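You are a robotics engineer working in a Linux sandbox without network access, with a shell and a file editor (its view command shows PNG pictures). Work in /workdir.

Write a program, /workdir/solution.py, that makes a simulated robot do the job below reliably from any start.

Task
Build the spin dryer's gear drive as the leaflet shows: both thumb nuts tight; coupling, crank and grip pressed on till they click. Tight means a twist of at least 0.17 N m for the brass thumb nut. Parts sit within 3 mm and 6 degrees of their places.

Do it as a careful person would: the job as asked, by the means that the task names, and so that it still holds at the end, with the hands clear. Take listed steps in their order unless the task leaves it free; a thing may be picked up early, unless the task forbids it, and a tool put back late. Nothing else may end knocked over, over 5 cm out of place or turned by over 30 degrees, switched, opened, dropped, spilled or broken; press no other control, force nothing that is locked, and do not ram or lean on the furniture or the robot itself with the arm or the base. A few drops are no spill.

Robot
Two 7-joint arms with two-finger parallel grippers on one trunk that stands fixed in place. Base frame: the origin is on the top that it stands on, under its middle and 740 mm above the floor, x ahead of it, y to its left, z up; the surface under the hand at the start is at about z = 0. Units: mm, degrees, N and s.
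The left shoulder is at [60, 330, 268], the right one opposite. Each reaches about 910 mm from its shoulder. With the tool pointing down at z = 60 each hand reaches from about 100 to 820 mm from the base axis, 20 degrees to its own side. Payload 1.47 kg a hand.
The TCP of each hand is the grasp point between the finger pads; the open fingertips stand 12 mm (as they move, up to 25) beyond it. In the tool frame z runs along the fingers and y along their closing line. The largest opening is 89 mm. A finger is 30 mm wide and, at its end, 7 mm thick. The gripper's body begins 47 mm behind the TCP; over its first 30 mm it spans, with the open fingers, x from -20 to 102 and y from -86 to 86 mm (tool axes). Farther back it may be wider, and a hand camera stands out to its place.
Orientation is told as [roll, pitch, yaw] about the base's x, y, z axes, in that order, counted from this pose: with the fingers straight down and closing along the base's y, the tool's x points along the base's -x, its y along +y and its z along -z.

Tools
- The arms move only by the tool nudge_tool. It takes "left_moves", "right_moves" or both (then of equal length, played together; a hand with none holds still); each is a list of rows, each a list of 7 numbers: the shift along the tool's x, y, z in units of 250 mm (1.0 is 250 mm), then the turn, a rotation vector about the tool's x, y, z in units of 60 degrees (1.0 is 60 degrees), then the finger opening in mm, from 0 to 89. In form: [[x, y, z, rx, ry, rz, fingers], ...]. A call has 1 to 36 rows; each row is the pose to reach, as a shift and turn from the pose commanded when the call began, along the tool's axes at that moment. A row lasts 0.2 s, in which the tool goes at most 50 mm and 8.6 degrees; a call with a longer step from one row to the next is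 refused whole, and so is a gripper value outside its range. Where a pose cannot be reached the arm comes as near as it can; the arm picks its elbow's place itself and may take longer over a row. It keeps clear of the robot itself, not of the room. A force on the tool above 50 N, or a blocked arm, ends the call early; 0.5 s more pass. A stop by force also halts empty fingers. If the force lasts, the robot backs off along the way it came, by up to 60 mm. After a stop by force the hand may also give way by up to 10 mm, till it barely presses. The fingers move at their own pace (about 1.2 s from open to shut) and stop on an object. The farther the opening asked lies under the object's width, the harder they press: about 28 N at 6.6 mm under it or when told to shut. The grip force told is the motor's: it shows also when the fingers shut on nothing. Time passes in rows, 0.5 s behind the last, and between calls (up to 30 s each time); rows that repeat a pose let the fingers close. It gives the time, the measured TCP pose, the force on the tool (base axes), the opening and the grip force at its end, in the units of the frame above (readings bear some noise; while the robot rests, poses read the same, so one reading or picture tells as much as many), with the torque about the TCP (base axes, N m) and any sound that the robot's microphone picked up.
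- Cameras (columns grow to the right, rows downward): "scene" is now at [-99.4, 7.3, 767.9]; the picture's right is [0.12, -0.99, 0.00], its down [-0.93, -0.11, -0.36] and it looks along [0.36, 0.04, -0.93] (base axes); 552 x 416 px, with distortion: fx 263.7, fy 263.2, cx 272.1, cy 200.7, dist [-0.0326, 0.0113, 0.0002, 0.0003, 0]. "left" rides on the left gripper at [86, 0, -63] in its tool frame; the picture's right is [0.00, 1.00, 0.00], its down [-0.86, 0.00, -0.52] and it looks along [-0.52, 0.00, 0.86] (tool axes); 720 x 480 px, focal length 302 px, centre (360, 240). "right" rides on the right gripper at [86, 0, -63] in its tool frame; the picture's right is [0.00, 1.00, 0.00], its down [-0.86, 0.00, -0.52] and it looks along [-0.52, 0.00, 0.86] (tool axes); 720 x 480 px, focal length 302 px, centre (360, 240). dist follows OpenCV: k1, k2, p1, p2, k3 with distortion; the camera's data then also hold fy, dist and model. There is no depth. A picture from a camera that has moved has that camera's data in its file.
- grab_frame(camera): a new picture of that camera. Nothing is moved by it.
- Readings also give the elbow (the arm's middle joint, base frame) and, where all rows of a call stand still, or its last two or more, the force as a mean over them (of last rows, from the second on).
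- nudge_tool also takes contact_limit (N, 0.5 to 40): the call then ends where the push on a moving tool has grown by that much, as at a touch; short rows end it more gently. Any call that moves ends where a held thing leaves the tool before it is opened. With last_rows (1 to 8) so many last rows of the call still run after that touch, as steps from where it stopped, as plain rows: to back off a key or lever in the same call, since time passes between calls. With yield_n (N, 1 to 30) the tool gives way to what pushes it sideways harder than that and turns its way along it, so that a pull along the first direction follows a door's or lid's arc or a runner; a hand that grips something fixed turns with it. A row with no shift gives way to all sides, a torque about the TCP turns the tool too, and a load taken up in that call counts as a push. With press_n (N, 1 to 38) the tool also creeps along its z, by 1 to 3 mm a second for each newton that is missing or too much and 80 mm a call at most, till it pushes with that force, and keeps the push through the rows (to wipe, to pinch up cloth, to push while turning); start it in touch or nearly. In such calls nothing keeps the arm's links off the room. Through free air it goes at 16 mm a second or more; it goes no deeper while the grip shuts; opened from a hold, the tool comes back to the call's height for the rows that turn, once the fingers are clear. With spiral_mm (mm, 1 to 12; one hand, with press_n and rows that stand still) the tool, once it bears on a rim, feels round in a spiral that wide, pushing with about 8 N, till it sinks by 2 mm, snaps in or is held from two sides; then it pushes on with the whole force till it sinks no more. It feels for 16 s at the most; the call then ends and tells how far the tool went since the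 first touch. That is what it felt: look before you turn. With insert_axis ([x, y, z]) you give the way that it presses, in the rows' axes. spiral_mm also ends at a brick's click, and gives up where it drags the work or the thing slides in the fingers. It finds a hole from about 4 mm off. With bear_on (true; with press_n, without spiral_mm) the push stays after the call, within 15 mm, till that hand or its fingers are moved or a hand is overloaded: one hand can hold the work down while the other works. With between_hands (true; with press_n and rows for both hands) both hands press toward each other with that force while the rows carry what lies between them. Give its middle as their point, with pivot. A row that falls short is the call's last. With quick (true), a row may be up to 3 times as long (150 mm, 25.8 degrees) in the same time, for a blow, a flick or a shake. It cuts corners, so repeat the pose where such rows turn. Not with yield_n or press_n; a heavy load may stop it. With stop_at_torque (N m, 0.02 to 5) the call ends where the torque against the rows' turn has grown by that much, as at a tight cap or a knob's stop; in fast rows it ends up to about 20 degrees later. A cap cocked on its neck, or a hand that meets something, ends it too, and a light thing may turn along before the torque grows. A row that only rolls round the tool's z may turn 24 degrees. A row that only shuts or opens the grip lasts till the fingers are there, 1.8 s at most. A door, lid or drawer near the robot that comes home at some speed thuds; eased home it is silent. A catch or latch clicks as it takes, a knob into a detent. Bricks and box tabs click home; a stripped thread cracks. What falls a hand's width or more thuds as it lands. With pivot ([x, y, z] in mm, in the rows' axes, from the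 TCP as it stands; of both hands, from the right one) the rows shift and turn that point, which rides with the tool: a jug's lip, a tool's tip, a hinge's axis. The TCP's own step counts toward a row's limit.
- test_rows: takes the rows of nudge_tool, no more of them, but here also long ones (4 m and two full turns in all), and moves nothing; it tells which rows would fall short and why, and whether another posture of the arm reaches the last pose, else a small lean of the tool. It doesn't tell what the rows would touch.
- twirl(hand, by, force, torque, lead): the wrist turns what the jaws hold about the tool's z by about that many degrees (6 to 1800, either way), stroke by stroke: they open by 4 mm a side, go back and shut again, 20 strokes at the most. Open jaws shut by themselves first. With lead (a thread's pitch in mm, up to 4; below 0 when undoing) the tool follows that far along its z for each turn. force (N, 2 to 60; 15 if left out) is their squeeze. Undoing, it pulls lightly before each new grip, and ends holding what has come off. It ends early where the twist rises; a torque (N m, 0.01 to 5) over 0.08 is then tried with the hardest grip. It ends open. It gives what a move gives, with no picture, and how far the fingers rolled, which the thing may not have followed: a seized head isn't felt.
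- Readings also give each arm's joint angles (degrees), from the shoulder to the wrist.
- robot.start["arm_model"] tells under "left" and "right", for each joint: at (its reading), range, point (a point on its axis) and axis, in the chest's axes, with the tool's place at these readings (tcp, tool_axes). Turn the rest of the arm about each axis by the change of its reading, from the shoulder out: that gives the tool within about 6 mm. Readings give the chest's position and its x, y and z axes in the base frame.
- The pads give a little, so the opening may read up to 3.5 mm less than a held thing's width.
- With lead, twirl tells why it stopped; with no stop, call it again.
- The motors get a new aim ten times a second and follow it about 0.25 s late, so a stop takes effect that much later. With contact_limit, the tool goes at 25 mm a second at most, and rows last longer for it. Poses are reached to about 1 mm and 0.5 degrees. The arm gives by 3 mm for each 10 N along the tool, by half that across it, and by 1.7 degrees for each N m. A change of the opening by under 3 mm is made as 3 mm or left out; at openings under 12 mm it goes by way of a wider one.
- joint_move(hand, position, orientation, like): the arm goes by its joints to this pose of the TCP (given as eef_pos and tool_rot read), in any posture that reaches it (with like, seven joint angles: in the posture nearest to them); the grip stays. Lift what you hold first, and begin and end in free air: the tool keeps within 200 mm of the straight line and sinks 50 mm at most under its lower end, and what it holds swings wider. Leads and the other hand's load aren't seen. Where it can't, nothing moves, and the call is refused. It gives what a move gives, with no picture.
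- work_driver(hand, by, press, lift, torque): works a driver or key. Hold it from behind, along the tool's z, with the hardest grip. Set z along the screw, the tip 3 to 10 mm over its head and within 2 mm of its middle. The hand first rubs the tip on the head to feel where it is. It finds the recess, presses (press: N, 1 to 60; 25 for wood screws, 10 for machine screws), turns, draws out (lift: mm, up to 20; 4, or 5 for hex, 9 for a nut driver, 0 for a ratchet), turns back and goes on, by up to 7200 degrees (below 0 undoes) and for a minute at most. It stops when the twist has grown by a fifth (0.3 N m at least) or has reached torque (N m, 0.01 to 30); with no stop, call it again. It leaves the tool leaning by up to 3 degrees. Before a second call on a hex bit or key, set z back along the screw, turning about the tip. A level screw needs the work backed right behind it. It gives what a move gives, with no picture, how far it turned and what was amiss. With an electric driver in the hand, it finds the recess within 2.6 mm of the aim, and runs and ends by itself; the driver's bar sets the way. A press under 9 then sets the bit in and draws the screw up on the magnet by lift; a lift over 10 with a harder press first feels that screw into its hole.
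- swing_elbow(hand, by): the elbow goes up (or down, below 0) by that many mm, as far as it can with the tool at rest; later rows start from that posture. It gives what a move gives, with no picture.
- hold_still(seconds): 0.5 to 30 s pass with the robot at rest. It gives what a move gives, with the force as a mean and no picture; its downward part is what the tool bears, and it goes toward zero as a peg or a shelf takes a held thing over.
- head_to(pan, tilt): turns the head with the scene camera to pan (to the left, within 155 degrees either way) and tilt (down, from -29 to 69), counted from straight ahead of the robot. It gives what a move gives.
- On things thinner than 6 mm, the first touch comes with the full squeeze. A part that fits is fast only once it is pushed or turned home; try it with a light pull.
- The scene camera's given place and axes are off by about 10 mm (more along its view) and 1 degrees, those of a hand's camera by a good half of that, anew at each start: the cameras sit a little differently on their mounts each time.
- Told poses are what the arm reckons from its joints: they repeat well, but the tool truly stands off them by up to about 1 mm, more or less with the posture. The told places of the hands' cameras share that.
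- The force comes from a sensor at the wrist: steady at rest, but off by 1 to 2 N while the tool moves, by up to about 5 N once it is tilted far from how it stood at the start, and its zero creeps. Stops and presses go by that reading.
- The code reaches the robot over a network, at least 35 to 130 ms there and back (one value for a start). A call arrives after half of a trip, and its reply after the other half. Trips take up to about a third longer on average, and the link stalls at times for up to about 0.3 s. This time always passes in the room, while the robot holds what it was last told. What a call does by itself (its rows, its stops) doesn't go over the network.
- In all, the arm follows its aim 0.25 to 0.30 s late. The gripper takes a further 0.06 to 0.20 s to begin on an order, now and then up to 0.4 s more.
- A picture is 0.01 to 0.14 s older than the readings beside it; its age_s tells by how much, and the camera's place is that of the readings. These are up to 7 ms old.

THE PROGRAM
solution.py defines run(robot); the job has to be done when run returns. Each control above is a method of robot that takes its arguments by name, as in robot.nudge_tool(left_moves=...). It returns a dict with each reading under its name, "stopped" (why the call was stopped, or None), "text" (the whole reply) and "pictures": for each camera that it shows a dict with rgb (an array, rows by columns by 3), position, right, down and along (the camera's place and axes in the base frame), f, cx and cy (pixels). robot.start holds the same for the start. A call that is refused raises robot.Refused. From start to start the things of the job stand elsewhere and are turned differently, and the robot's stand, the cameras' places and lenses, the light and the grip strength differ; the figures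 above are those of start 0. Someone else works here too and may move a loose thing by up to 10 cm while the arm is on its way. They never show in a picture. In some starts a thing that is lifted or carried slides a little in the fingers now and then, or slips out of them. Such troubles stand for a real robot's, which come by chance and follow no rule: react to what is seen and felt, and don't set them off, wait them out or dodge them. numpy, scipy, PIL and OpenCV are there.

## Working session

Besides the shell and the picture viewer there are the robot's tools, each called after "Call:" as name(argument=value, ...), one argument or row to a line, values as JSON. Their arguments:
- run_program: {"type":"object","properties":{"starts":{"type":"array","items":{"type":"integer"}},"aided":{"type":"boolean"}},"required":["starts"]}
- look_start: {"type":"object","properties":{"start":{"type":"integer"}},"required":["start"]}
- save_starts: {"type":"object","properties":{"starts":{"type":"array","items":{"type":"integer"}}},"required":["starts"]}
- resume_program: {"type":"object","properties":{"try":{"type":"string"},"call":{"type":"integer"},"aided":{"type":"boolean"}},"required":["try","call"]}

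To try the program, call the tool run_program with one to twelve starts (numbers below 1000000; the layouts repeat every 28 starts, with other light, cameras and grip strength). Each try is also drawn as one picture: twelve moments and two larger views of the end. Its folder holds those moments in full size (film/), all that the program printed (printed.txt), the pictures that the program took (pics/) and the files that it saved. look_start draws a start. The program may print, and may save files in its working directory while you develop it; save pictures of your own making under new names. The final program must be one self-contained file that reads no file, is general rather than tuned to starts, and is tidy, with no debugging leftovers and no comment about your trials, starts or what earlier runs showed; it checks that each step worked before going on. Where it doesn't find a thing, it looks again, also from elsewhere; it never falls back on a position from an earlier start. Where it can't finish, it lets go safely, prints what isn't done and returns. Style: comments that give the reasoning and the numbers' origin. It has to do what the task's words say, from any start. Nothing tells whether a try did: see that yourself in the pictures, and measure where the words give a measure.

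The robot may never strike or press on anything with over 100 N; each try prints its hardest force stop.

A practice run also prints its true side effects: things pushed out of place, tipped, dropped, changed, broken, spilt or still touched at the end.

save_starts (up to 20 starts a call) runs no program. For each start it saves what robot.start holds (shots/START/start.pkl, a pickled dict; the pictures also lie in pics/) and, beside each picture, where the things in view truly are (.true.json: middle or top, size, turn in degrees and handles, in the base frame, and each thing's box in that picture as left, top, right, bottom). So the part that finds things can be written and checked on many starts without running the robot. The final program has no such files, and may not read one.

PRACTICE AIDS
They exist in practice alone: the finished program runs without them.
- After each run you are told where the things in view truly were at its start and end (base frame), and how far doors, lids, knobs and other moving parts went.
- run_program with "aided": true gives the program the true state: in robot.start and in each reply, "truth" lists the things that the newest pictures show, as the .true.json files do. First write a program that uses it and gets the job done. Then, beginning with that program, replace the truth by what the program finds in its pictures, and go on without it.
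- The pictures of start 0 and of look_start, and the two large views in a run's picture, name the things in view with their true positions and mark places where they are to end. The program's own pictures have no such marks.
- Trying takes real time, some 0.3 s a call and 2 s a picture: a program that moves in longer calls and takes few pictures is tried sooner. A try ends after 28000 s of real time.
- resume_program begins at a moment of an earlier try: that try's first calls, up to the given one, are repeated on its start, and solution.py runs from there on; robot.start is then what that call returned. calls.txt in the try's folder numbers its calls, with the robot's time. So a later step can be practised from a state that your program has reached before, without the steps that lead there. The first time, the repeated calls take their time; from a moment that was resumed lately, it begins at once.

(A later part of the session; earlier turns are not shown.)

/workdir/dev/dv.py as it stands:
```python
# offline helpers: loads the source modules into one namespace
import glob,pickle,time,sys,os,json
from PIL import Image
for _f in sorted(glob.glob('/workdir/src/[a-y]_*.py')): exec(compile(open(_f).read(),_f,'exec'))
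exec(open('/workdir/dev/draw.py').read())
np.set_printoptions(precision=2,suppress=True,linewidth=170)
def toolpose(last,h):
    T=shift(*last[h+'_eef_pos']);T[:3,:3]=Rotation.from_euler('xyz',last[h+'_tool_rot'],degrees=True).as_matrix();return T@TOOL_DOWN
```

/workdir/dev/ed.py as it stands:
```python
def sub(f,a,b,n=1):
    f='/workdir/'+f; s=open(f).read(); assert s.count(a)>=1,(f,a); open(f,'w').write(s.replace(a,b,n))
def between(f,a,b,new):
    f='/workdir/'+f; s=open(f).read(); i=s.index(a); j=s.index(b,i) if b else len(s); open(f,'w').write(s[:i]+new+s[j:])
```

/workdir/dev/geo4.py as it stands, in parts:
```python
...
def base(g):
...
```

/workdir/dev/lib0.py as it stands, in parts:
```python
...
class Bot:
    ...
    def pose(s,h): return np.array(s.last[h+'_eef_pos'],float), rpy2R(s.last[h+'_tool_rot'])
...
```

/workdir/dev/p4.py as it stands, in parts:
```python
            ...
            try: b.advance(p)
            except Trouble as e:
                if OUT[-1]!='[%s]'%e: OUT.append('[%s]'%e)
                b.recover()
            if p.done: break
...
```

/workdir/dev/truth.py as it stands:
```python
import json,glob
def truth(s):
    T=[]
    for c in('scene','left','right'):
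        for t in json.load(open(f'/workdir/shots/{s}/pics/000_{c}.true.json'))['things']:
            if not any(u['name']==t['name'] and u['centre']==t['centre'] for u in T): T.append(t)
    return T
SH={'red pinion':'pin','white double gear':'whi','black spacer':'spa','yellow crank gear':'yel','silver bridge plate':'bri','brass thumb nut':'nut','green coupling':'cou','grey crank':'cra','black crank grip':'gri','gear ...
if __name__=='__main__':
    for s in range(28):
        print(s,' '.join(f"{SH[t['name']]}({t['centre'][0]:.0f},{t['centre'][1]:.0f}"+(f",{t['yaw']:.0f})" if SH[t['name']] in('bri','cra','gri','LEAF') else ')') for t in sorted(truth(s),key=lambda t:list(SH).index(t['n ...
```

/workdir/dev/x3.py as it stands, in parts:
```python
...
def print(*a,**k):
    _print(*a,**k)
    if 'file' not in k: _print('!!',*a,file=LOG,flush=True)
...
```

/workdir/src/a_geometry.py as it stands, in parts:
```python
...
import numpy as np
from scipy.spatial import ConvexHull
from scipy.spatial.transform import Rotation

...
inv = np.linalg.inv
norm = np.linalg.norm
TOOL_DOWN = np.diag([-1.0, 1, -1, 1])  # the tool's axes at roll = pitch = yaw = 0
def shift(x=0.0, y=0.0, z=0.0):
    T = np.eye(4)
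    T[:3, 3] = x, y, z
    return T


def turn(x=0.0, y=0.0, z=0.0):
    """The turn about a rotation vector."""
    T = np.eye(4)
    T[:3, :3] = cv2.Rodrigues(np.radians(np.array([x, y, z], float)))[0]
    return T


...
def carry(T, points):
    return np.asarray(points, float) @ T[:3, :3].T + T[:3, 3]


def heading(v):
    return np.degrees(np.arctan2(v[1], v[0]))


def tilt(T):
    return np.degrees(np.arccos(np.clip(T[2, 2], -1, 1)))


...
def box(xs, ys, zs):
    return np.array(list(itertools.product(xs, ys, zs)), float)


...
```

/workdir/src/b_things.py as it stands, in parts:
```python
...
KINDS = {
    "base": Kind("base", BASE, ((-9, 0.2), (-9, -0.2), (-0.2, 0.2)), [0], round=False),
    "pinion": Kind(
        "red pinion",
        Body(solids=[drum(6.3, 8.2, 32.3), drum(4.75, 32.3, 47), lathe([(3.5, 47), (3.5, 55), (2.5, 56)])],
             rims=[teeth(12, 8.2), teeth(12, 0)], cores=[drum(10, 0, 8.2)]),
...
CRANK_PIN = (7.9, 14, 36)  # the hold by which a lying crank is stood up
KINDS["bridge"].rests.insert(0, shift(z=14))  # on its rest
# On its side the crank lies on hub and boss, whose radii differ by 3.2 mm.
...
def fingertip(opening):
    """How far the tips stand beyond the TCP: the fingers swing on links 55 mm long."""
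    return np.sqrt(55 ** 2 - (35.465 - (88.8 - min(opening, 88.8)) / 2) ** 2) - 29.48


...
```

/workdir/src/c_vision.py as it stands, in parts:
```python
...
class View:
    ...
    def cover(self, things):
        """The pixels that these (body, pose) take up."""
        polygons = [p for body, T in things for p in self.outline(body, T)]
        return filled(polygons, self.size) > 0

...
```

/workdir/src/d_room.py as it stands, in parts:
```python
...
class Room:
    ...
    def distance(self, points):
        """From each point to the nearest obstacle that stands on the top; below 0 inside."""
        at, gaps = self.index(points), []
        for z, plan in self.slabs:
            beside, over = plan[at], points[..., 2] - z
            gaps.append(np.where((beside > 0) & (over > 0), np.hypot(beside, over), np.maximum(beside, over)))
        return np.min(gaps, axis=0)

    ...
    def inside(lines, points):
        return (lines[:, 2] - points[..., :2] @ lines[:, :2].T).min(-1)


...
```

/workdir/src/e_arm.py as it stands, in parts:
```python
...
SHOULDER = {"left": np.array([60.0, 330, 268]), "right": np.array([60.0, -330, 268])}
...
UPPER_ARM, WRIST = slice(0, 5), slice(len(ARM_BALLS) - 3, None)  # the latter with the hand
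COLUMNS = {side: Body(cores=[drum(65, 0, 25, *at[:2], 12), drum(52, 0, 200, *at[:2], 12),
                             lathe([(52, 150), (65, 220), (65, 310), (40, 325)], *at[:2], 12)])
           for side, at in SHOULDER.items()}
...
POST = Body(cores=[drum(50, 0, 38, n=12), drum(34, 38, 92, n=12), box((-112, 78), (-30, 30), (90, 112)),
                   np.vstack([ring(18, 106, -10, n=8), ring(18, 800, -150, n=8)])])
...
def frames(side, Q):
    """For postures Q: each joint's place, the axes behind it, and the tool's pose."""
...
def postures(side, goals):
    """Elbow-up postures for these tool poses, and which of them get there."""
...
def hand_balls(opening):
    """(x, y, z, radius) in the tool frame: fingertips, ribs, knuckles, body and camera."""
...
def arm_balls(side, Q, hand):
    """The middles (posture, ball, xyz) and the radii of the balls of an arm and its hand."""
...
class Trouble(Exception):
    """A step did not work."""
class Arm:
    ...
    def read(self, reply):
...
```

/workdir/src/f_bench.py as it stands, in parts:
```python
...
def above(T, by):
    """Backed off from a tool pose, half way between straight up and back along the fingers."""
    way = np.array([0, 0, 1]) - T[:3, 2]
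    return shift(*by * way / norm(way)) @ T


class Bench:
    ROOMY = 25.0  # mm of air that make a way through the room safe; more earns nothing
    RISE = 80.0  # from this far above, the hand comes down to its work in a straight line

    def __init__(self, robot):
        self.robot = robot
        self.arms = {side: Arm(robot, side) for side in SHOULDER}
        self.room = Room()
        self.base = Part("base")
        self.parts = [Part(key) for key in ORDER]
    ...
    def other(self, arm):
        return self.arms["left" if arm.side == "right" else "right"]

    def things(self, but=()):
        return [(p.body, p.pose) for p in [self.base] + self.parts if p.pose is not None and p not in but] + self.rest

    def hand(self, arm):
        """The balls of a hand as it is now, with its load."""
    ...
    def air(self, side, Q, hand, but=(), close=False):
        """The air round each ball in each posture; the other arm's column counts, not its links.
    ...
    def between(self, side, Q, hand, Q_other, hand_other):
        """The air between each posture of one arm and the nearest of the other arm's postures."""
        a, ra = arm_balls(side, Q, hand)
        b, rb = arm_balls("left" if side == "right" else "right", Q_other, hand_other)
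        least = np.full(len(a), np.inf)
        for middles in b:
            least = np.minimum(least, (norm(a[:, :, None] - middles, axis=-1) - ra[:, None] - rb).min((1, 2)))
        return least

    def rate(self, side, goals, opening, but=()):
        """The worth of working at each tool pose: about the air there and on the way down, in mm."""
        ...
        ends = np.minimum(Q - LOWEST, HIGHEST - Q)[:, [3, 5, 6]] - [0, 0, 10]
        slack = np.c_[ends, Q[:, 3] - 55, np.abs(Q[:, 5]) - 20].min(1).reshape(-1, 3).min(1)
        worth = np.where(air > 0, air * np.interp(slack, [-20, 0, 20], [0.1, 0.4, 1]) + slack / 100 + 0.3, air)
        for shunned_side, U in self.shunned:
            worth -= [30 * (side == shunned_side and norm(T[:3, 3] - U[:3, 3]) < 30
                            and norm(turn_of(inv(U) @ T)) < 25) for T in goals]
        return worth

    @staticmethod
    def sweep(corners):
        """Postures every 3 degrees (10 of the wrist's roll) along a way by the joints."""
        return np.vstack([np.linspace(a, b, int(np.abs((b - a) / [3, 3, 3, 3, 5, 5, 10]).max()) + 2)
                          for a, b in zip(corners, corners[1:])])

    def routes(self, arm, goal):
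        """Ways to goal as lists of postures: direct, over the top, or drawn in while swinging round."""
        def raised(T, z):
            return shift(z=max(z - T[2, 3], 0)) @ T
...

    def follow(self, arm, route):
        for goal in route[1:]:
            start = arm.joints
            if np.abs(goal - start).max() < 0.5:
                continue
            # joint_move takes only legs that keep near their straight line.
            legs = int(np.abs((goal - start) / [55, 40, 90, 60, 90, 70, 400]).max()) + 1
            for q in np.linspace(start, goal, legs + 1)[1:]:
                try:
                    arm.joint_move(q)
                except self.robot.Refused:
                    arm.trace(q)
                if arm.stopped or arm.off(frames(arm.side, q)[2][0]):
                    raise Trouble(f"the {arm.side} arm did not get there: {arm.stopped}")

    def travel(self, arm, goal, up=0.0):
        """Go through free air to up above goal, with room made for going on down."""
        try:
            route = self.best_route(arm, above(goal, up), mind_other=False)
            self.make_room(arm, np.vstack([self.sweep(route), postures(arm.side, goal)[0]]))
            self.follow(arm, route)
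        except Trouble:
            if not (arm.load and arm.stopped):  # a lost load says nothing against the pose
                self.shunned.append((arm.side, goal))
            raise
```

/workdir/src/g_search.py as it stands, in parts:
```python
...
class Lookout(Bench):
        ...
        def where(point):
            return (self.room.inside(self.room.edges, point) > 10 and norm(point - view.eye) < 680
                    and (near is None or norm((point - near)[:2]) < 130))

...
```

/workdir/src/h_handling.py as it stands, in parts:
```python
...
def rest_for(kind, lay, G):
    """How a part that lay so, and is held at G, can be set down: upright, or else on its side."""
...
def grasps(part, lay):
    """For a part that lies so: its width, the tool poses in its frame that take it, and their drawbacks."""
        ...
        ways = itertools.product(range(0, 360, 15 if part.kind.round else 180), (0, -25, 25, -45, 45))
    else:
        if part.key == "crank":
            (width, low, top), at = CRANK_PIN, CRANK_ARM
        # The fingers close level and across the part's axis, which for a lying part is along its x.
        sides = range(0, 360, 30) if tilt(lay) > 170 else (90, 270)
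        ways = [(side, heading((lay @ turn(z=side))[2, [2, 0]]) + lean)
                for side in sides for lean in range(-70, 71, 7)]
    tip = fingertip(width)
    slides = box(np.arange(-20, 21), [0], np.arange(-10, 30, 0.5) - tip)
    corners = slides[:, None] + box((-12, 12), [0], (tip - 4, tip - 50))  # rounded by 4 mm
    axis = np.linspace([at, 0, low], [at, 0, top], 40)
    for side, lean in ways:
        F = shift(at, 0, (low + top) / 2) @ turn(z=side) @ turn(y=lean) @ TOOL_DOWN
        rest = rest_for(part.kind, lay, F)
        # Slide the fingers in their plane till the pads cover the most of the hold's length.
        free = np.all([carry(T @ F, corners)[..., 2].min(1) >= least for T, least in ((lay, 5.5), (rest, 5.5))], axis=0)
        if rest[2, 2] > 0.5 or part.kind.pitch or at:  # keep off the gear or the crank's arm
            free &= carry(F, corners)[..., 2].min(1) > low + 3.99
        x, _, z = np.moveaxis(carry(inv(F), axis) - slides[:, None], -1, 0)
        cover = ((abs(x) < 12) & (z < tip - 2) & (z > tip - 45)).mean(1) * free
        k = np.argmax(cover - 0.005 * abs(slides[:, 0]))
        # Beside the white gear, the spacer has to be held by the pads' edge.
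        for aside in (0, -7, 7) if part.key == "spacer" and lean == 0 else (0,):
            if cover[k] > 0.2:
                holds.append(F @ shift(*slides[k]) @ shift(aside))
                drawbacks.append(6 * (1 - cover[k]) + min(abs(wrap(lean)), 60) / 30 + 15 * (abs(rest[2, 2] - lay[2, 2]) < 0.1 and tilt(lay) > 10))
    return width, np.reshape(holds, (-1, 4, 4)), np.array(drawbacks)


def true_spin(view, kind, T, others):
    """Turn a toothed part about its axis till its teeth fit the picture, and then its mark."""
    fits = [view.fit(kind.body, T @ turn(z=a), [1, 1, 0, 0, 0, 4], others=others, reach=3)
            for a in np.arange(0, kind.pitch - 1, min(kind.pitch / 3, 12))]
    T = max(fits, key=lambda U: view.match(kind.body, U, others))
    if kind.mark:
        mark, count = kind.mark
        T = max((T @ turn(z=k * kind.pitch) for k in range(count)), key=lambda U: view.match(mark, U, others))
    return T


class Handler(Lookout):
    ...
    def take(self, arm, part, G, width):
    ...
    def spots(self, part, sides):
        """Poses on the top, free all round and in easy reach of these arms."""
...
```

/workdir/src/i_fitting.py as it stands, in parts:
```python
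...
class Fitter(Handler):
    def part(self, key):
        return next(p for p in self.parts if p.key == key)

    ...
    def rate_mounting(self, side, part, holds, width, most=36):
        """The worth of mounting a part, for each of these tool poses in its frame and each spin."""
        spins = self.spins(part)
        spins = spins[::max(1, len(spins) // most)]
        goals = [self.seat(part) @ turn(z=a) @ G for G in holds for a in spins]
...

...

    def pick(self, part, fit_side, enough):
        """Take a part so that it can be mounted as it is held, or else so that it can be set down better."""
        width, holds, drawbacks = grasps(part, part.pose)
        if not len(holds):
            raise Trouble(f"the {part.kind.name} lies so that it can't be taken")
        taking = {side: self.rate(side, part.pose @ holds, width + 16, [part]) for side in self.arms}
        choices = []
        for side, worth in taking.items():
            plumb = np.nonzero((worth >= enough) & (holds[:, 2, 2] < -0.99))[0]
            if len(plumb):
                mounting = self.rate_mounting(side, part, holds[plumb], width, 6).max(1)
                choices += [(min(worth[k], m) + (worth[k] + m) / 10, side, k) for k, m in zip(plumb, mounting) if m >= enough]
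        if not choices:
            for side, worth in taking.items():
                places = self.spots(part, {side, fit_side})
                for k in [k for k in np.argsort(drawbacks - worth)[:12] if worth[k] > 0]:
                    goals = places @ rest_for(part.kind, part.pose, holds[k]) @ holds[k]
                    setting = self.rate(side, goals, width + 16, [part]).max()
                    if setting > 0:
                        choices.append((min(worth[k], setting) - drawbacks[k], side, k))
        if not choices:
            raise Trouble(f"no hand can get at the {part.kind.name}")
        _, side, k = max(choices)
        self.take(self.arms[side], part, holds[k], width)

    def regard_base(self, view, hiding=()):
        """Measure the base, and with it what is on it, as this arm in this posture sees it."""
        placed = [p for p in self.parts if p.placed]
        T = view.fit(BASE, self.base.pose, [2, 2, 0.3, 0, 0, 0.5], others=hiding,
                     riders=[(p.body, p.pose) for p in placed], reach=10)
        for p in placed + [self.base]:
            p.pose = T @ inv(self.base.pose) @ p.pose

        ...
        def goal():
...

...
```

```bash
cd /workdir && kill -- -3886; cat > /tmp/dbg.py <<'EOF'
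src=open('/workdir/dev/p4.py').read()
pre,post=src.split('for st in map')
exec(pre)
def parts_air(b,side,Q,hand):
    m,r=arm_balls(side,Q,hand); f=m.reshape(-1,3); out={}
    out['room']=b.room.distance(m)-r; out['room'][:,UPPER_ARM]=999; out['walls']=b.room.inside(b.room.walls,m)-r; out['floor']=m[...,2]-r-40
    out['post']=POST.distance(f).reshape(m.shape[:2])-r
    out['things']=np.min([bd.distance(carry(inv(T),f)) for bd,T in b.things()],axis=0).reshape(m.shape[:2])-r
    out['all']=b.air(side,Q,hand)
    return ' '.join('%s %.0f@%s'%(k,v.min(),tuple(map(int,np.unravel_index(v.argmin(),v.shape)))) for k,v in out.items() if v.min()<25)
_br=Bench.best_route
def br(b,arm,goal,mind_other):
    try: return _br(b,arm,goal,mind_other)
    except Trouble:
        print('NOWAY',arm.side,arm.pose[:3,3],arm.joints.round(),'->',goal[:3,3],postures(arm.side,goal)[0].round(),mind_other,'walls',b.room.walls.round(2).tolist())
        for r in list(b.routes(arm,goal))[::6]:
            Q=b.sweep(r); o=b.other(arm); print('   ',len(r),len(Q),parts_air(b,arm.side,Q,b.hand(arm)),'other %.0f'%b.between(arm.side,Q,b.hand(arm),o.joints,b.hand(o)).min())
        raise SystemExit
Bench.best_route=br
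_mr=Bench.make_room
def mr(b,arm,Q):
    try: _mr(b,arm,Q)
    except Trouble:
        o=b.other(arm); print('NOROOM',arm.side,arm.pose[:3,3],frames(arm.side,Q[-1])[2][0,:3,3],'idle',o.pose[:3,3],b.room.walls.round(2).tolist()); raise SystemExit
Bench.make_room=mr
exec('for st in map'+post)
EOF
for s in 1 9 10 6 16; do python /tmp/dbg.py $s; done 2>&1 | cut -c1-250
```

```text
NOWAY right [ 374.   -296.31  139.2 ] [  6. -23.  -0. 155.   0.  48. 103.] -> [-173.35  -96.65  200.  ] [[135. -26.  -0. 146.  -0.  59.   0.]] True walls [[-0.06, 1.0, 416.84], [0.06, -1.0, 998.32], [1.0, 0.06, 810.72]]
    2 44 post -45@(34, 48) all -45@(34, 48) other 40
    6 70 post -52@(51, 15) all -52@(51, 15) other -47
    3 52 post -35@(35, 47) all -35@(35, 47) other 52
    4 71 post -57@(51, 15) all -57@(51, 15) other -67
    3 53 post -33@(44, 48) all -33@(44, 48) other 98
    3 61 post -63@(37, 15) all -63@(37, 15) other -6
    6 73 post -55@(52, 48) all -55@(52, 48) other 30
NOWAY right [ 282.16 -270.47  350.  ] [ 15. -48.   0. 135.  -0.  93.   0.] -> [-173.35  -96.65  200.  ] [[135. -26.  -0. 146.  -0.  59.   0.]] True walls [[-0.1, 1.0, 414.26], [0.1, -1.0, 1012.12], [1.0, 0.1, 747.87]]
    2 42 post -33@(33, 48) all -33@(33, 48) other 119
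    6 71 room -33@(22, 47) post -52@(52, 15) all -52@(52, 15) other -26
    3 50 post -26@(32, 47) all -26@(32, 47) other 159
    4 69 room 13@(15, 26) post -57@(49, 15) all -57@(49, 15) other -43
    3 46 post -32@(37, 48) all -32@(37, 48) other 122
    3 59 post -52@(38, 14) all -52@(38, 14) other 64
    6 65 post -55@(44, 48) all -55@(44, 48) other 65
NOWAY left [-225.79  165.    200.  ] [150. -26.   0. 146.  -0.  59.  -0.] -> [378.76 244.59 350.  ] [[ 15. -29.  -0. 124.  -0.  85.  -0.]] True walls [[-0.15, -0.99, 718.74], [0.99, -0.15, 706.35], [0.15, 0.99, 727.44]]
    2 47 post -50@(14, 48) all -50@(14, 48) other -77
    6 70 room -13@(54, 47) post -53@(24, 15) all -53@(24, 15) other -76
    3 60 post -30@(14, 46) all -30@(14, 46) other -82
    4 68 post -59@(24, 15) all -59@(24, 15) other -84
    3 55 post -32@(21, 47) all -32@(21, 47) other -79
    3 56 post -62@(12, 16) all -62@(12, 16) other -71
    6 65 post -52@(25, 48) all -52@(25, 48) other -89
NOWAY right [ 426.2 -387.5  329. ] [-62. -30.  41. 120.  19.  84. 153.] -> [ -55.   -130.81  350.  ] [[120. -48.   0. 135.  -0.  93.   0.]] True walls [[-0.25, 0.97, 580.6], [0.25, -0.97, 838.12], [0.97, 0.25, 764.55]]
    2 62 post -0@(57, 47) all -0@(57, 47) other -64
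    3 67 post -23@(57, 47) all -23@(57, 47) other -59
NOWAY left [319.   31.  371.5] [  41.  -16.    7.  109.    2.   86. -133.] -> [-102.63  167.37  350.  ] [[135. -48.   0. 135.   0.  93.  -0.]] True walls [[-0.64, 0.77, 393.45], [0.64, -0.77, 893.61], [0.77, 0.64, 604.55]]
    2 33 walls 19@(22, 3) post -30@(20, 47) all -30@(20, 47) other 165
    6 60 post -51@(33, 15) all -51@(33, 15) other 13
    3 42 walls 21@(22, 3) post -25@(19, 47) all -25@(19, 47) other 140
    4 51 post -58@(27, 15) all -58@(27, 15) other 15
    3 44 walls -57@(15, 6) post 15@(32, 47) all -57@(15, 6) other 224
    3 49 post -62@(29, 14) all -62@(29, 14) other 51
    6 50 post -54@(31, 48) all -54@(31, 48) other 127
```

```bash
cd /workdir && python - <<'EOF'
exec(open('/workdir/dev/ed.py').read())
f='src/f_bench.py'
between(f,'    @staticmethod\n    def sweep','    def follow','''    def route(self, arm, goal=None, parking=None):
        """Postures that lead through free air to the posture goal.

        Or, given what it costs to stay at each posture of the road map, round the other arm to one of them.
        """
        side, hand, other = arm.side, self.hand(arm), self.other(arm)
        nodes, links = ROADS[side]
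        nodes = np.vstack([nodes, arm.joints, arm.joints if goal is None else goal])
        first, last = len(nodes) - 2, len(nodes) - 1

        def air_round(Q):
            air = self.air(side, Q, hand)
            if goal is None:
                air = np.minimum(air, self.between(side, Q, hand, other.joints, self.hand(other)))
            return air, arm_balls(side, Q, hand)[0]

        ends = list(zip(*air_round(nodes[first:])))

        def toll(Q):
            """The factor on a way's length. Its ends may be tight; away from them each ball is to get clear."""
            air, middles = air_round(Q)
            due = np.min([there - 2 + 0.1 * norm(middles - at, axis=2) for there, at in ends], axis=0)
            lack = (np.minimum(due, self.ROOMY) - air).max(1).clip(0)
            return 1 + (lack / 4) ** 2 + 1e5 * (lack > 18)

        def cost(a, b):
            return toll(sweep(nodes[[a, b]])).max() * distance(nodes[a], nodes[b])

        if goal is not None and toll(sweep(nodes[first:])).max() < 1.5:
            return nodes[first:]
        tolls = np.r_[toll(nodes[:first]), 1, 1]
        near = [(end, k) for end in (first, last)[:1 if goal is None else 2]
                for k in np.argsort(distance(nodes[end], nodes[:first]) * tolls[:first])[:20]]
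        links = np.vstack([links, near])
        costs = tolls[links].max(1) * distance(*nodes[links.T])
        known = np.zeros(len(links), bool)
        if goal is None:
            links = np.vstack([links, np.c_[np.full(first, last), np.arange(first)]])
            costs, known = np.r_[costs, parking + 1], np.r_[known, np.ones(first, bool)]
        number = {frozenset(link): k for k, link in enumerate(links.tolist())}
        while True:  # only the links of the best way are looked at closely
            graph = csr_matrix((costs + 1e-6, links.T), (len(nodes),) * 2)
            total, onward = dijkstra(graph, directed=False, indices=last, return_predecessors=True)
            if total[first] > 2e4:
                raise Trouble(f"the {side} arm finds no free way")
            way = [first]
            while way[-1] != last:
                way.append(onward[way[-1]])
            used = [number[frozenset(link)] for link in zip(way, way[1:])]
            if known[used].all():
                break
            for k in [k for k in used if not known[k]]:
                costs[k], known[k] = cost(*links[k]), True
        way, run, short = way[:-1] if goal is None else way, np.cumsum(np.r_[0, costs[used]]), [0]
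        while short[-1] < len(way) - 1:  # cut the corners that can be cut
            a = short[-1]
            short.append(next(b for b in range(len(way) - 1, a, -1)
                              if b == a + 1 or cost(way[a], way[b]) < run[b] - run[a] + 10))
        return nodes[[way[k] for k in short]]

    def make_room(self, arm, Q):
        """Move the other arm out of the way of these postures of arm."""
        idle, Q = self.other(arm), np.vstack([arm.joints, Q])

        def apart(P, Q):
            return self.between(idle.side, P, self.hand(idle), Q, self.hand(arm)).min(1)

        if apart(idle.joints, Q) > 35:
            return
        room = apart(ROADS[idle.side][0], Q[np.linspace(0, len(Q) - 1, 12).astype(int)])
        self.follow(idle, self.route(idle, parking=np.interp(room, [10, 15, 50, 150], [1e5, 3000, 60, 0])))
        if apart(idle.joints, Q) < 8:
            raise Trouble(f"the {idle.side} arm can't make room")

''')
sub(f,'''        """The air between each posture of one arm and the nearest of the other arm's postures."""
        a, ra = arm_balls(side, Q, hand)
        b, rb = arm_balls("left" if side == "right" else "right", Q_other, hand_other)
        least = np.full(len(a), np.inf)
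        for middles in b:
            least = np.minimum(least, (norm(a[:, :, None] - middles, axis=-1) - ra[:, None] - rb).min((1, 2)))
        return least
''','''        """The air from each ball of one arm, in each posture, to the other arm in any of its postures."""
        a, ra = arm_balls(side, Q, hand)
        b, rb = arm_balls("left" if side == "right" else "right", Q_other, hand_other)
        gaps = [KDTree(b[:, sized].reshape(-1, 3)).query(a, distance_upper_bound=300)[0] - rb[sized].max()
                for sized in (rb < 10, (rb >= 10) & (rb < 30), (rb >= 30) & (rb < 50), rb >= 50)]
        return np.min(gaps, axis=0) - ra
''')
between(f,'    def travel',None,'''    def travel(self, arm, goal, up=0.0):
        """Go through free air to up above goal, with room made for going on down."""
        try:
            over, there = postures(arm.side, [above(goal, up), goal])[0]
            route = self.route(arm, over)
            self.make_room(arm, sweep([*route, there]))
            self.follow(arm, route)
        except Trouble:
            if not (arm.load and arm.stopped):  # a lost load says nothing against the pose
                self.shunned.append((arm.side, goal))
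            raise
''')
sub(f,'''class Bench:
''','''def distance(a, b):
    """Between postures, in degrees of the shoulder's swing; the wrist's joints move less bulk."""
    return norm((a - b) * [1, 1, 1, 0.7, 0.4, 0.4, 0.25], axis=-1)


def sweep(corners):
    """Postures every 2 degrees along a way by the joints."""
    return np.vstack([np.linspace(a, b, int(distance(a, b) / 2) + 2) for a, b in zip(corners, corners[1:])])


def road_map(side):
    """A lattice of postures with the fingers down, and the links between neighbours."""
    reaches, heights = (190, 250, 330, 430, 540, 640), (150, 210, 280, 350, 420)
    ahead, reached = postures(side, [shift(*SHOULDER[side][:2]) @ shift(reach, 0, z) @ TOOL_DOWN
                                     for reach in reaches for z in heights])
    bearings, rolls = range(-168, 169, 12), range(-150, 151, 60)
    nodes = np.array([[bearing, q[1], 0, q[3], 0, q[5], roll] for bearing in bearings for roll in rolls for q in ahead])
    index = np.arange(len(nodes)).reshape(len(bearings), len(rolls), len(reaches), len(heights))
    links = np.vstack([np.c_[np.delete(index, 0, k).ravel(), np.delete(index, -1, k).ravel()] for k in range(4)])
    return nodes, links[reached[links % len(ahead)].all(1)]


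ROADS = {side: road_map(side) for side in SHOULDER}


class Bench:
''')
sub('src/a_geometry.py','from scipy.spatial import ConvexHull\n','from scipy.sparse import csr_matrix\nfrom scipy.sparse.csgraph import dijkstra\nfrom scipy.spatial import ConvexHull, KDTree\n')
f='src/h_handling.py'
sub(f,'''            if cover[k] > 0.2:
''','''            if cover[k] > 0.2 and off_top:
''')
sub(f,'''        # Beside the white gear''','''        off_top = all((carry(T @ F @ shift(*slides[k]), bulk[:, :3])[:, 2] > bulk[:, 3] + 3).all() for T in (lay, rest))
        # Beside the white gear''')
sub(f,'''    tip = fingertip(width)
    slides''','''    tip, bulk = fingertip(width), hand_balls(width + 16)
    bulk = bulk[bulk[:, 3] > 15]
    slides''')
sub('src/i_fitting.py','''                choices += [(min(worth[k], m) + (worth[k] + m) / 10, side, k) for k, m in zip(plumb, mounting) if m >= enough]''',
'''                far = norm(self.base.pose[:3, 3] - SHOULDER[side]) / 100  # the far arm has to push the other one aside
                choices += [(min(worth[k], m, 14) + (worth[k] + m) / 20 - far, side, k)
                            for k, m in zip(plumb, mounting) if m >= enough]''')
EOF
for s in 1 9 10 6; do timeout 250 python dev/p4.py $s & if [ $s = 9 ]; then wait; fi; done 2>&1 | cut -c1-350; wait
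```

```text
1 |pi r16 M16 |wh r20 M18 |sp l26 M13 |ye l26 M18 |br r17 M20 |nu r16 M13 s168 |nu r12 M13 s168 |co r12 M23 |cr r14/55 [the right arm finds no free way] FAIL |gr r26/55 [the right arm finds no free way] FAIL 61s
9 |pi r19/25 [the right arm finds no free way] FAIL |wh r14 M13 [the right arm finds no free way] M13 |sp l15 [the left arm finds no free way] l14 [the left arm finds no free way] r13 M8 |ye r18 M15 |br r15 M14 |nu r12 M11 s168 |nu l26/25 [the left arm finds no free way] l20 [the left arm finds no free way] l20 [the left arm finds no free way] l20 
6 |pi l26 M23 |wh l18/25 [the right arm finds no free way] l18/45 [the right arm finds no free way] l14/25 [the right arm finds no free way] l14/25 [the right arm finds no free way] l12/45 [the left arm finds no free way] FAIL |sp r18 [the right arm finds no free way] r18 [the left arm finds no free way] r14 [the left arm finds no free way] r14 [th
10 |pi r26 [the left arm finds no free way] r26 [the left arm finds no free way] r26 [the left arm finds no free way] r26 [the left arm finds no free way] r26 [the left arm finds no free way] r26 [the left arm finds no free way] r26 [the left arm finds no free way] r17 [the left arm finds no free way] r10 [the left arm finds no free way] FAIL |wh r
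```

```bash
cd /workdir && python - <<'EOF'
s=open('/tmp/dbg.py').read()
i=s.index('_br=Bench'); j=s.index("exec('for st")
s=s[:i]+'''
_r=Bench.route
def r_(b,arm,goal=None,parking=None):
    try: return _r(b,arm,goal,parking)
    except Trouble:
        o=b.other(arm); h=b.hand(arm)
        print('NOWAY',arm.side,arm.pose[:3,3],arm.joints.round(),'->',None if goal is None else (frames(arm.side,goal)[2][0,:3,3],goal.round()),'other',o.pose[:3,3],o.joints.round())
        print(' walls',b.room.walls.round(2).tolist()); print(' start',parts_air(b,arm.side,arm.joints[None],h),'other',b.between(arm.side,arm.joints,h,o.joints,b.hand(o)).min())
        if goal is not None: print(' goal',parts_air(b,arm.side,goal[None],h))
        N=ROADS[arm.side][0]; air=b.air(arm.side,N,h).min(1); bt=b.between(arm.side,N,h,o.joints,b.hand(o)).min(1)
        print(' bearing',N[:,0].reshape(29,-1)[:,0].astype(int)); print(' air',air.reshape(29,-1).max(1).astype(int))
        if goal is None: print(' air+other',np.minimum(air,bt).reshape(29,-1).max(1).astype(int)); print(' park',np.where(np.minimum(air,bt)>10,parking,99999).reshape(29,-1).min(1).astype(int))
        raise SystemExit
Bench.route=r_
'''+s[j:]
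open('/tmp/dbg.py','w').write(s)
EOF
for s in 10 6 9 1; do python /tmp/dbg.py $s; done 2>&1 | cut -c1-250
```

```text
NOWAY left [439.8 144.2 296.1] [  39.  -11.  -12.  117.   -2.   74. -152.] -> None other [ 404.5 -224.4  297.4] [  17.  -23.    0.  128.   -0.   75. -163.]
 walls [[-0.15, -0.99, 718.74], [0.99, -0.15, 706.35], [0.15, 0.99, 727.44]]
 start  other 238.52370817451458
 bearing [-168 -156 -144 -132 -120 -108  -96  -84  -72  -60  -48  -36  -24  -12    0   12   24   36   48   60   72   84   96  108  120  132  144  156  168]
 air [170 111 111  91  82  81  96  82  85  83  87  88  92  92  87 111 169 173 175 179 178 137  76  71  85  73 107 141 162]
 air+other [170 111 111  91  82  81  96  82  85  83  87  88  92  92  87 111 169 173 175 179 175 109  72  71  85  73 107 141 162]
 park [  226    59    59  1401 99999 99999 99999 99999 99999 99999 99999 99999 99999  2784  1621   317  2592 99999 99999 99999 99999  1231  1260  1311  1302  1233  1109   936
   724]
NOWAY right [ 426.2 -387.5  329. ] [-62. -30.  41. 120.  19.  84. 153.] -> None other [315.97 -93.76 131.46] [ 59.  11.  -0. 120.   0.  49. -17.]
 walls [[-0.25, 0.97, 580.6], [0.25, -0.97, 838.12], [0.97, 0.25, 764.55]]
 start  other 153.2929780486396
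 bearing [-168 -156 -144 -132 -120 -108  -96  -84  -72  -60  -48  -36  -24  -12    0   12   24   36   48   60   72   84   96  108  120  132  144  156  168]
 air [170 111 111  91  93 101  97  98  91  83  87  88 106  92 107 111 169 173 175 179 178 137  76  71  85  73 107 141 162]
 air+other [170 102  84  91  93 101  97  98  91  83  87  88 106  92 107 111 106  85  65  59  68  70  64  71  85  73 107 141 162]
 park [  2823   2727   2582   2397   2181   2482   2491   2486  99999  99999  99999  99999  99999  99999 100000  99999  99999  99999  99999  99999  99999  99999  99999  99999
   2288   2490   2657   2779   2850]
NOWAY right [ 273.6  -360.8   118.88] [  7. -25.   0. 160. -16.  67. -28.] -> (array([468.94,  72.29, 120.73]), array([ 53.,  30.,  -0.,  96., -28.,  62., -64.])) other [495.4  -0.7 310.5] [  21.   14.   19.   86.   -5.   80. -140.]
 walls [[-0.1, 1.0, 414.26], [0.1, -1.0, 1012.12], [1.0, 0.1, 747.87]]
 start things 23@(0, 89) all 23@(0, 89) other 210.1226781770673
 goal 
 bearing [-168 -156 -144 -132 -120 -108  -96  -84  -72  -60  -48  -36  -24  -12    0   12   24   36   48   60   72   84   96  108  120  132  144  156  168]
 air [176 114 114  95 102 121  97  98 102 118 120 116 106  95  92 114 153 173 175 179 179 139  76  71  85  73 108 141 162]
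NOWAY right [ 223.24 -448.37  103.04] [-66. -29.  -0. 169.  32.  65.  42.] -> (array([381.6 ,   6.18, 111.04]), array([ 67.,  30.,  -0., 107., -45.,  83., 143.])) other [577.76 -46.17 279.89] [ 36.  37.   0.  57.   0.  86. 150.]
 walls [[-0.06, 1.0, 416.84], [0.06, -1.0, 998.32], [1.0, 0.06, 810.72]]
 start  other inf
 goal 
 bearing [-168 -156 -144 -132 -120 -108  -96  -84  -72  -60  -48  -36  -24  -12    0   12   24   36   48   60   72   84   96  108  120  132  144  156  168]
 air [162 114 104  91 102 111  97  98 102 118 120 116 106  92  87 114 163 173 175 179 179 139  76  71  85  73 108 141 162]
```

```bash
cd /workdir && sed -i 's/^        raise SystemExit\nBench.route//' /tmp/dbg.py && python - <<'EOF'
s=open('/tmp/dbg.py').read()
s=s.replace("    except Trouble:\n        o=b.other","    except Trouble as e:\n        L=e.__traceback__.tb_next.tb_frame.f_locals; print('total',L['total'][L['first']],'known',L['known'][:len(L['links'])].sum(),'links',len(L['links']),len(ROADS[arm.side][1]),'tolls',np.percentile(L['tolls'],[10,30,50,70]),[(k,round(L['costs'][L['number'][frozenset((a,int(k)))]]),round(L['total'][k])) for a,k in L['near']][:40:4])\n        o=b.other")
open('/tmp/dbg.py','w').write(s)
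EOF
for s in 10 9; do python /tmp/dbg.py $s; done 2>&1 | cut -c1-450 | grep -v "^ \(air\|bear\|park\|wall\)"
```

```text
total 100013.19228877961 known 5220 links 5240 0 tolls [     1.        1.        1.   100024.69] [(np.int64(3077), 12, 100001), (np.int64(3258), 17, 100001), (np.int64(2898), 21, 100001), (np.int64(3074), 21, 100001), (np.int64(3255), 23, 100001)]
NOWAY left [439.8 144.2 296.1] [  39.  -11.  -12.  117.   -2.   74. -152.] -> None other [ 404.5 -224.4  297.4] [  17.  -23.    0.  128.   -0.   75. -163.]
 start  other 238.52370817451458
   724]
Traceback (most recent call last):
  File "/tmp/dbg.py", line 14, in r_
    try: return _r(b,arm,goal,parking)
                ~~^^^^^^^^^^^^^^^^^^^^
  File "/workdir/src/f_bench.py", line 173, in route
    raise Trouble(f"the {side} arm finds no free way")
Trouble: the right arm finds no free way

During handling of the above exception, another exception occurred:

Traceback (most recent call last):
  File "/tmp/dbg.py", line 26, in <module>
    exec('for st in map'+post)
    ~~~~^^^^^^^^^^^^^^^^^^^^^^
  File "<string>", line 21, in <module>
  File "/workdir/src/i_fitting.py", line 263, in advance
    self.set_down(arm, fit_side)
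    ~~~~~~~~~~~~~^^^^^^^^^^^^^^^
  File "/workdir/src/h_handling.py", line 171, in set_down
    self.come_over(arm, place @ inv(held))
    ~~~~~~~~~~~~~~^^^^^^^^^^^^^^^^^^^^^^^^
  File "/workdir/src/h_handling.py", line 67, in come_over
    self.travel(arm, goal, self.RISE)
    ~~~~~~~~~~~^^^^^^^^^^^^^^^^^^^^^^
  File "/workdir/src/f_bench.py", line 222, in travel
    route = self.route(arm, over)
  File "/tmp/dbg.py", line 16, in r_
    L=e.__traceback__.tb_next.tb_frame.f_locals; print('total',L['total'][L['first']],'known',L['known'][:len(L['links'])].sum(),'links',len(L['links']),len(ROADS[arm.side][1]),'tolls',np.percentile(L['tolls'],[10,30,50,70]),[(k,round(L['costs'][L['number'][frozenset((a,int(k)))]]),round(L['total'][k])) for a,k in L['near']][:40:4])
                                                                                                                                                                                                                                                                                           ~~~~~^^^^^^^^^^^^^^^
OverflowError: cannot convert float infinity to integer
```

```bash
cd /workdir && python - <<'EOF'
exec(open('/workdir/dev/ed.py').read())
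sub('src/f_bench.py','shift(reach, 0, z) @ TOOL_DOWN\n','shift(reach, 0, z) @ turn(x=180)\n')
EOF
sed -i 's/\[%s\]/[%s]/; s/OUT.append(.\[%s\].%e)/OUT.append("[%s]"%str(e)[4:30])/; s/if OUT\[-1\]!=.\[%s\].%e:/if OUT[-1]!="[%s]"%str(e)[4:30]:/' dev/p4.py
cat > dev/p4.sh <<'EOF'
#!/bin/bash
cd /workdir; export OMP_NUM_THREADS=1 OPENBLAS_NUM_THREADS=1
echo "$@" | tr ' ' '\n' | xargs -P2 -n1 timeout 200 python dev/p4.py 2>&1 | sort -n | cut -c1-330
EOF
chmod +x dev/p4.sh; dev/p4.sh 1 2 3 4 6 8 9 10 11 13 14 16
```

```text
1 |pi r16 M16 |wh r20 M18 |sp l26 M13 |ye l26 M18 |br r17 M20 |nu r16 M13 s168 |nu r12 M13 s168 |co r12 M23 |cr r14/55 r15 M25 |gr r26/55 r20 M26 22s
2 |pi |wh r18 M13 |sp l20 M13 |ye r19 M18 |br r14 M14 |nu l26 M15 s168 |nu l17 M16 s168 |co l19 M26 |cr [and can get at the grey cr] FAIL |gr l26/118 r26/83 r23/69 r22 M26 30s
3 |pi l26/25 l22 M17 |wh r26/45 r19 M20 |sp r10 M11 |ye r13 M24 |br l26 M20 |nu l26 M10 s168 |nu l14 M14 s168 |co l11/25 l14 M23 |cr l21/104 r26/62 r16 M26 |gr l24/104 r22/55 r26 M26 40s
4 |pi l16 M16 |wh l26/45 l16 M17 |sp l12 M8 |ye l18 M17 |br l24 M17 |nu l16 M11 s168 |nu r20 M16 s168 |co l14 M19 |cr l23/55 l13 M18 |gr l24/76 [right arm finds no free wa] l1/104 l26/111 l26/111 l26/111 FAIL 27s
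6 |pi l26 M23 |wh l18/25 l18 M22 |sp r18 M9 |ye r26 M22 |br r14 M20 |nu r17 M14 s168 |nu l20 M16 s168 |co l17 M26 |cr [and can get at the grey cr] FAIL |gr r16/55 r16 M26 26s
8 |pi r16 M16 |wh l24 M21 |sp l22 M15 |ye r17 M19 |br r17 M18 |nu l26 M16 s168 |nu r15 M12 s168 |co r19 M19 |cr r26/55 r19 M20 |gr l25/83 l26/55 r19 M25 28s
9 |pi r19/25 r24 M12 |wh r14 M13 |sp l15 M15 |ye r18 M15 |br r15 M14 |nu r12 M11 s168 |nu l26/25 r20 M9 s168 |co r18 M14 |cr r21/62 r19 M16 |gr r15/69 r22 M24 34s
10 |pi r26 M16 |wh r26 M18 |sp l14 M9 |ye r26 M21 |br l26 M21 |nu r18 M14 s168 |nu l18 M16 s168 |co l16/45 r26 M23 |cr l25/76 l26/62 r19 M25 |gr r26/104 r26/62 r26 M26 37s
11 |pi r14 M16 |wh l24 M21 |sp l22 M15 |ye r19 M18 |br r14 M16 |nu l26/45 r12 M13 s168 |nu r11 M11 s168 |co r11 M17 |cr r13/55 [left arm can't make room] r15 M19 |gr r3/69 [left arm finds no free way] r15 M26 33s
13 |pi r15 M13 |wh r15 M15 |sp l19 M15 |ye l26 M26 |br r14 M16 |nu r22/25 r14 M13 s168 |nu r13/25 r26 M8 s168 |co l26 M26 |cr r26/55 r25 M19 |gr r5/132 l17/55 r15 M26 36s
14 |pi l26 M20 |wh l16 M26 |sp r26/25 l17 M15 |ye r19 M13 |br r17 M12 |nu r14 M11 s168 |nu r22/25 r16 M7 s168 |co l19 M17 |cr r26/55 r13 M15 |gr r26/55 r15 M21 34s
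16 |pi r25/25 l18 M20 |wh r23 M18 |sp r14 [left arm finds no free way] r8 [left arm finds no free way] r26/45 l17 M9 |ye r20 M21 |br r17 M20 |nu r12 M13 s168 |nu r12 M12 s168 |co r16 M22 |cr l18/104 r20/41 r14 M25 |gr l26/27 r14 M26 46s
```

```bash
cd /workdir && python - <<'EOF'
s=open('/tmp/dbg.py').read()
i=s.index('_r=Bench'); j=s.index("exec('for st")
s=s[:i]+'''
_p=Fitter.pick
def p_(b,part,*a):
    try: return _p(b,part,*a)
    except Trouble as e:
        if 'get at' not in str(e): raise
        w,H,D=grasps(part,part.pose); print(part.key,part.pose[:3,3],'axis',part.pose[:3,2],'x',part.pose[:3,0],'base',b.base.pose[:2,3])
        T=part.pose; part.pose=None; res=[]
        for G in H:
            for side in b.arms:
                Q,ok=postures(side,[T@G,above(T@G,20),above(T@G,80)])
                if ok.all(): res.append((b.rate(side,[T@G],w+16)[0],side,'lean %.0f world %.0f'%(180-tilt(G),180-tilt(T@G)),parts_air(b,side,Q,hand_balls(w+16))))
        for r in sorted(res)[::-1][:4]: print('  %.0f'%r[0],*r[1:])
        raise SystemExit
Fitter.pick=p_
'''+s[j:]
s=s.replace("out['floor']=m[...,2]-r-40","out['col']=np.min([c.distance(f) for c in COLUMNS.values()],axis=0).reshape(m.shape[:2])-r; out['col'][:,UPPER_ARM]=99; out['col'][:,5:15]=99").replace("out['all']=b.air(side,Q,hand)","out['all']=b.air(side,Q,hand,close=True)")
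open('/tmp/dbg.py','w').write(s)
EOF
for s in 2 6 19 20; do python /tmp/dbg.py $s; done 2>&1 | cut -c1-200
```

```text
crank [ 120.34 -107.33   12.  ] axis [-0.98 -0.21  0.  ] x [-0.21  0.98 -0.05] base [ 253.85 -171.08]
  -22 left lean 104 world 14 post -22@(0, 45) all -22@(0, 45)
  -22 left lean 104 world 14 post -22@(0, 43) all -22@(0, 43)
  -22 right lean 104 world 14 post -22@(0, 45) all -22@(0, 45)
  -22 right lean 104 world 14 post -22@(0, 43) all -22@(0, 43)
crank [362.53 -28.18  12.  ] axis [-0.24  0.97  0.  ] x [ 0.97  0.24 -0.05] base [306.14 -55.09]
  -11 right lean 104 world 14 room -11@(0, 45) all -11@(0, 45)
  -11 right lean 104 world 14 room -11@(0, 43) all -11@(0, 43)
  -11 left lean 104 world 14 room -11@(0, 45) all -11@(0, 45)
  -11 left lean 104 world 14 room -11@(0, 43) all -11@(0, 43)
crank [  79.39 -181.01   12.  ] axis [-0.91 -0.41  0.  ] x [ 0.41 -0.91 -0.05] base [207.38  38.02]
  -16 left lean 104 world 14 col -16@(2, 48) all -16@(2, 48)
  -23 left lean 104 world 14 col -23@(2, 47) all -23@(2, 47)
  -26 left lean 97 world 8 col -26@(2, 48) all -26@(2, 48)
  -26 left lean 97 world 8 col -26@(2, 48) all -26@(2, 48)
crank [ 174.8  -185.79   12.  ] axis [-0.05 -1.    0.  ] x [-1.    0.05 -0.05] base [211.68  -1.89]
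  -11 left lean 104 world 14 col -11@(2, 47) all -11@(2, 47)
  -18 left lean 97 world 8 col -18@(2, 47) all -18@(2, 47)
  -24 left lean 90 world 3 col -24@(2, 47) all -24@(2, 47)
  -32 left lean 83 world 8 col -32@(2, 47) all -32@(2, 47)
```

```bash
cd /workdir && python - <<'EOF'
exec(open('/workdir/dev/ed.py').read())
f='src/h_handling.py'
sub(f,'''def true_spin''','''def endwise_grasps(part, lay):
    """The same with the fingers closing along a lying part's axis; they serve to lay it down elsewhere."""
    x, low, top = CRANK_WEB if part.key == "crank" else (0, 0, part.body.points[:, 2].max())
    F = shift(*carry(lay, [x, 0, (low + top) / 2])) @ turn(z=heading(lay[:, 2]) + 90)
    holds = []
    for side, lean in itertools.product((0, 180), (0, -25, 25)):
        T = F @ turn(z=side) @ turn(y=lean) @ TOOL_DOWN
        lowest = carry(T, box((-12, 12), [0], [fingertip(top - low) - 4]))[:, 2].min()
        holds.append(inv(lay) @ T @ shift(z=(lowest - 5.5) / np.cos(np.radians(lean))))
    return top - low, np.array(holds), np.array([17, 19, 19] * 2)


def true_spin''')
sub('src/b_things.py','''KINDS["bridge"].rests.insert''','''CRANK_WEB = (29, 0.4, 10.3)  # x and the two faces of the web between hub and boss
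KINDS["bridge"].rests.insert''')
f='src/i_fitting.py'
between(f,'    def pick(','    def regard_base','''    def pick(self, part, fit_side, enough):
        """Take a part so that it can be mounted as it is held, or else so that it can be set down better."""
        families = [grasps(part, part.pose)]
        if abs(tilt(part.pose) - 90) < 5:
            families.append(endwise_grasps(part, part.pose))
        choices = []
        for side, (width, holds, drawbacks) in itertools.product(self.arms, families):
            if not len(holds):
                continue
            worth = self.rate(side, part.pose @ holds, width + 16, [part])
            far = norm(self.base.pose[:3, 3] - SHOULDER[side]) / 100  # the far arm has to push the other one aside
            plumb = np.nonzero((worth >= enough) & (holds[:, 2, 2] < -0.99))[0]
            mounting = self.rate_mounting(side, part, holds[plumb], width, 6).max(1) if len(plumb) else []
            choices += [(100 + min(worth[k], m, 14) + (worth[k] + m) / 20 - far, side, holds[k], width)
                        for k, m in zip(plumb, mounting) if m >= enough]
            if any(choice[0] > 50 for choice in choices):
                continue
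            places = self.spots(part, {side, fit_side})
            for k in [k for k in np.argsort(drawbacks - worth)[:12] if worth[k] > 0]:
                goals = places @ rest_for(part.kind, part.pose, holds[k]) @ holds[k]
                setting = self.rate(side, goals, width + 16, [part]).max()
                if setting > 0:
                    choices.append((min(worth[k], setting, 18) - drawbacks[k] - far / 2, side, holds[k], width))
        if not choices:
            raise Trouble(f"no hand can get at the {part.kind.name}")
        _, side, G, width = max(choices, key=lambda choice: choice[0])
        self.take(self.arms[side], part, G, width)

''')
s=open('/tmp/dbg.py').read()
s=s.replace("exec('for st",'''
_r=Bench.route
def r_(b,arm,goal=None,parking=None):
    try: return _r(b,arm,goal,parking)
    except Trouble as e:
        o=b.other(arm); h=b.hand(arm)
        print('NOWAY',arm.side,arm.pose[:3,3],arm.joints.round(),'->',None if goal is None else (frames(arm.side,goal)[2][0,:3,3],goal.round()),'other',o.pose[:3,3],o.joints.round())
        print(' start',parts_air(b,arm.side,arm.joints[None],h),'other',b.between(arm.side,arm.joints,h,o.joints,b.hand(o)).min())
        if goal is not None: print(' goal',parts_air(b,arm.side,goal[None],h))
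        N=ROADS[arm.side][0]; air=b.air(arm.side,N,h).min(1); bt=b.between(arm.side,N,h,o.joints,b.hand(o)).min(1)
        if goal is None: print(' air+other',np.minimum(air,bt).reshape(29,-1).max(1).astype(int)); print(' park',np.where(np.minimum(air,bt)>10,parking,99999).reshape(29,-1).min(1).astype(int)//100)
        raise
Bench.route=r_
exec('for st''')
open('/tmp/dbg.py','w').write(s)
EOF
export OMP_NUM_THREADS=1; (for s in 4 16 2; do python /tmp/dbg.py $s; done > /tmp/a.txt 2>&1 & for s in 11 6 19 20; do python /tmp/dbg.py $s; done >/tmp/b.txt 2>&1; wait); cut -c1-330 /tmp/a.txt /tmp/b.txt
```

```text
NOWAY right [421.33  71.3  420.  ] [ 48.  18.   0.  62.   0. 100.  30.] -> None other [324.27 284.6  183.43] [ 10. -39.  -0. 158.  -0.  61. 117.]
 start  other 121.21459130254357
 air+other [ -38  -50  -83 -110 -131 -145 -150 -147 -136 -118  -92  -69  -53  -33  -12   21   23   24   27   29   31   29   22    6  -25  -19  -29  -37  -41]
 park [999 999 999 999 999 999 999 999 999 999 999 999 999 999 999 999 999 317 999 999 999 999 999 999 999 999 999 999 999]
4 |pi l16 M16 |wh l19/25 l16 M17 |sp l12 M8 |ye l18 M17 |br l24 M17 |nu l16 M11 s168 |nu r20 M16 s168 |co l14 M19 |cr l23/55 l13 M18 |gr l26/83 [right arm finds no free wa] l22/90 l15/48 l14 M17 30s
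NOWAY left [407.88  77.25 350.  ] [ 36.  -9.   0. 107.   0.  82. -90.] -> None other [196.08 -48.85 139.2 ] [ 64. -24.  -0. 156.   0.  48. 114.]
 start  other 96.45730968356759
 air+other [-23 -44 -58 -63 -61 -50 -32  -6  16  32  52  46  20   3  22  29  58  76  90  66  -2  35  50  17  26  36  45  47  37]
 park [ 999  999  999  999  999  999  999  999  999  999  999  999  999  999  999  999  999  999  999  999  999  999  999  999  999  999 1000  999  999]
NOWAY left [407.88  77.25 350.  ] [ 36.  -9.   0. 107.   0.  82. -90.] -> None other [196.08 -48.85 139.2 ] [ 64. -24.  -0. 156.   0.  48. 114.]
 start  other 96.45732594638989
 air+other [-23 -44 -58 -63 -61 -50 -32  -6  16  32  52  46  20   3  22  29  58  76  90  66  -2  35  50  17  26  36  45  47  37]
 park [ 999  999  999  999  999  999  999  999  999  999  999  999  999  999  999  999  999  999  999  999  999  999  999  999  999  999 1000  999  999]
16 |pi r25/25 l18 M20 |wh r23 M18 |sp r14 [left arm finds no free way] r8 [left arm finds no free way] r21/25 l25 M9 |ye r20 M21 |br r17 M20 |nu r12 M13 s168 |nu r12 M12 s168 |co r16 M22 |cr l26/90 r19/20 r14 M23 |gr l23/20 r14 M26 47s
2 |pi |wh r18 M13 |sp l20 M13 |ye r19 M18 |br r14 M14 |nu l26 M15 s168 |nu l17 M16 s168 |co l19 M26 |cr l26/90 l26/55 r26 M19 |gr l23/111 l13/41 r17 M26 32s
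NOWAY left [553.31 110.36 350.  ] [ 24.  13.   0.  81.   0.  86. -30.] -> None other [ 398.34 -334.09  106.3 ] [-12. -16.  -0. 159.  46.  39.  68.]
 start  other inf
 air+other [ -32  -47  -80 -107 -127 -140 -145 -141 -129 -110  -84  -62  -46  -26    0   27   28   30   32   35   38   35   23   11  -25  -15  -25  -31  -35]
 park [999 999 999 999 999 999 999 999 999 999 999 999 999 999 999 999 999 999 999 999 999 999 999  19 999 999 999 999 999]
11 |pi r14 M16 |wh l24 M21 |sp l22 M15 |ye r19 M18 |br r14 M16 |nu l20/25 r12 M13 s168 |nu r11 M11 s168 |co r11 M17 |cr r13/55 [left arm can't make room] r15 M19 |gr r3/62 [left arm finds no free way] r15 M21 34s
6 |pi l26 M23 |wh l18/25 l18 M22 |sp r18 M9 |ye r26 M22 |br r14 M20 |nu r17 M14 s168 |nu l20 M16 s168 |co l17 M26 |cr l7/90 l24/83 l26/83 l14/55 l13 FAIL |gr r16/55 r16 M26 30s
19 |pi l21 M17 |wh r21 M19 |sp l19 M8 |ye l10/45 l13 M21 |br l26 M20 |nu r22 M15 s168 |nu r18 M13 s168 |co l26 M23 |cr r11/90 r19/69 r14 M24 |gr l26/90 r22/20 r20 M26 42s
20 |pi r19 M16 |wh r24 M18 |sp r17 M10 |ye r18/25 r26 M22 |br l24 M20 |nu r18 M15 s168 |nu l1/25 l16 M15 s168 |co r19 M23 |cr l23/90 r21/55 r26 M25 |gr l8/20 r26 M26 41s
```

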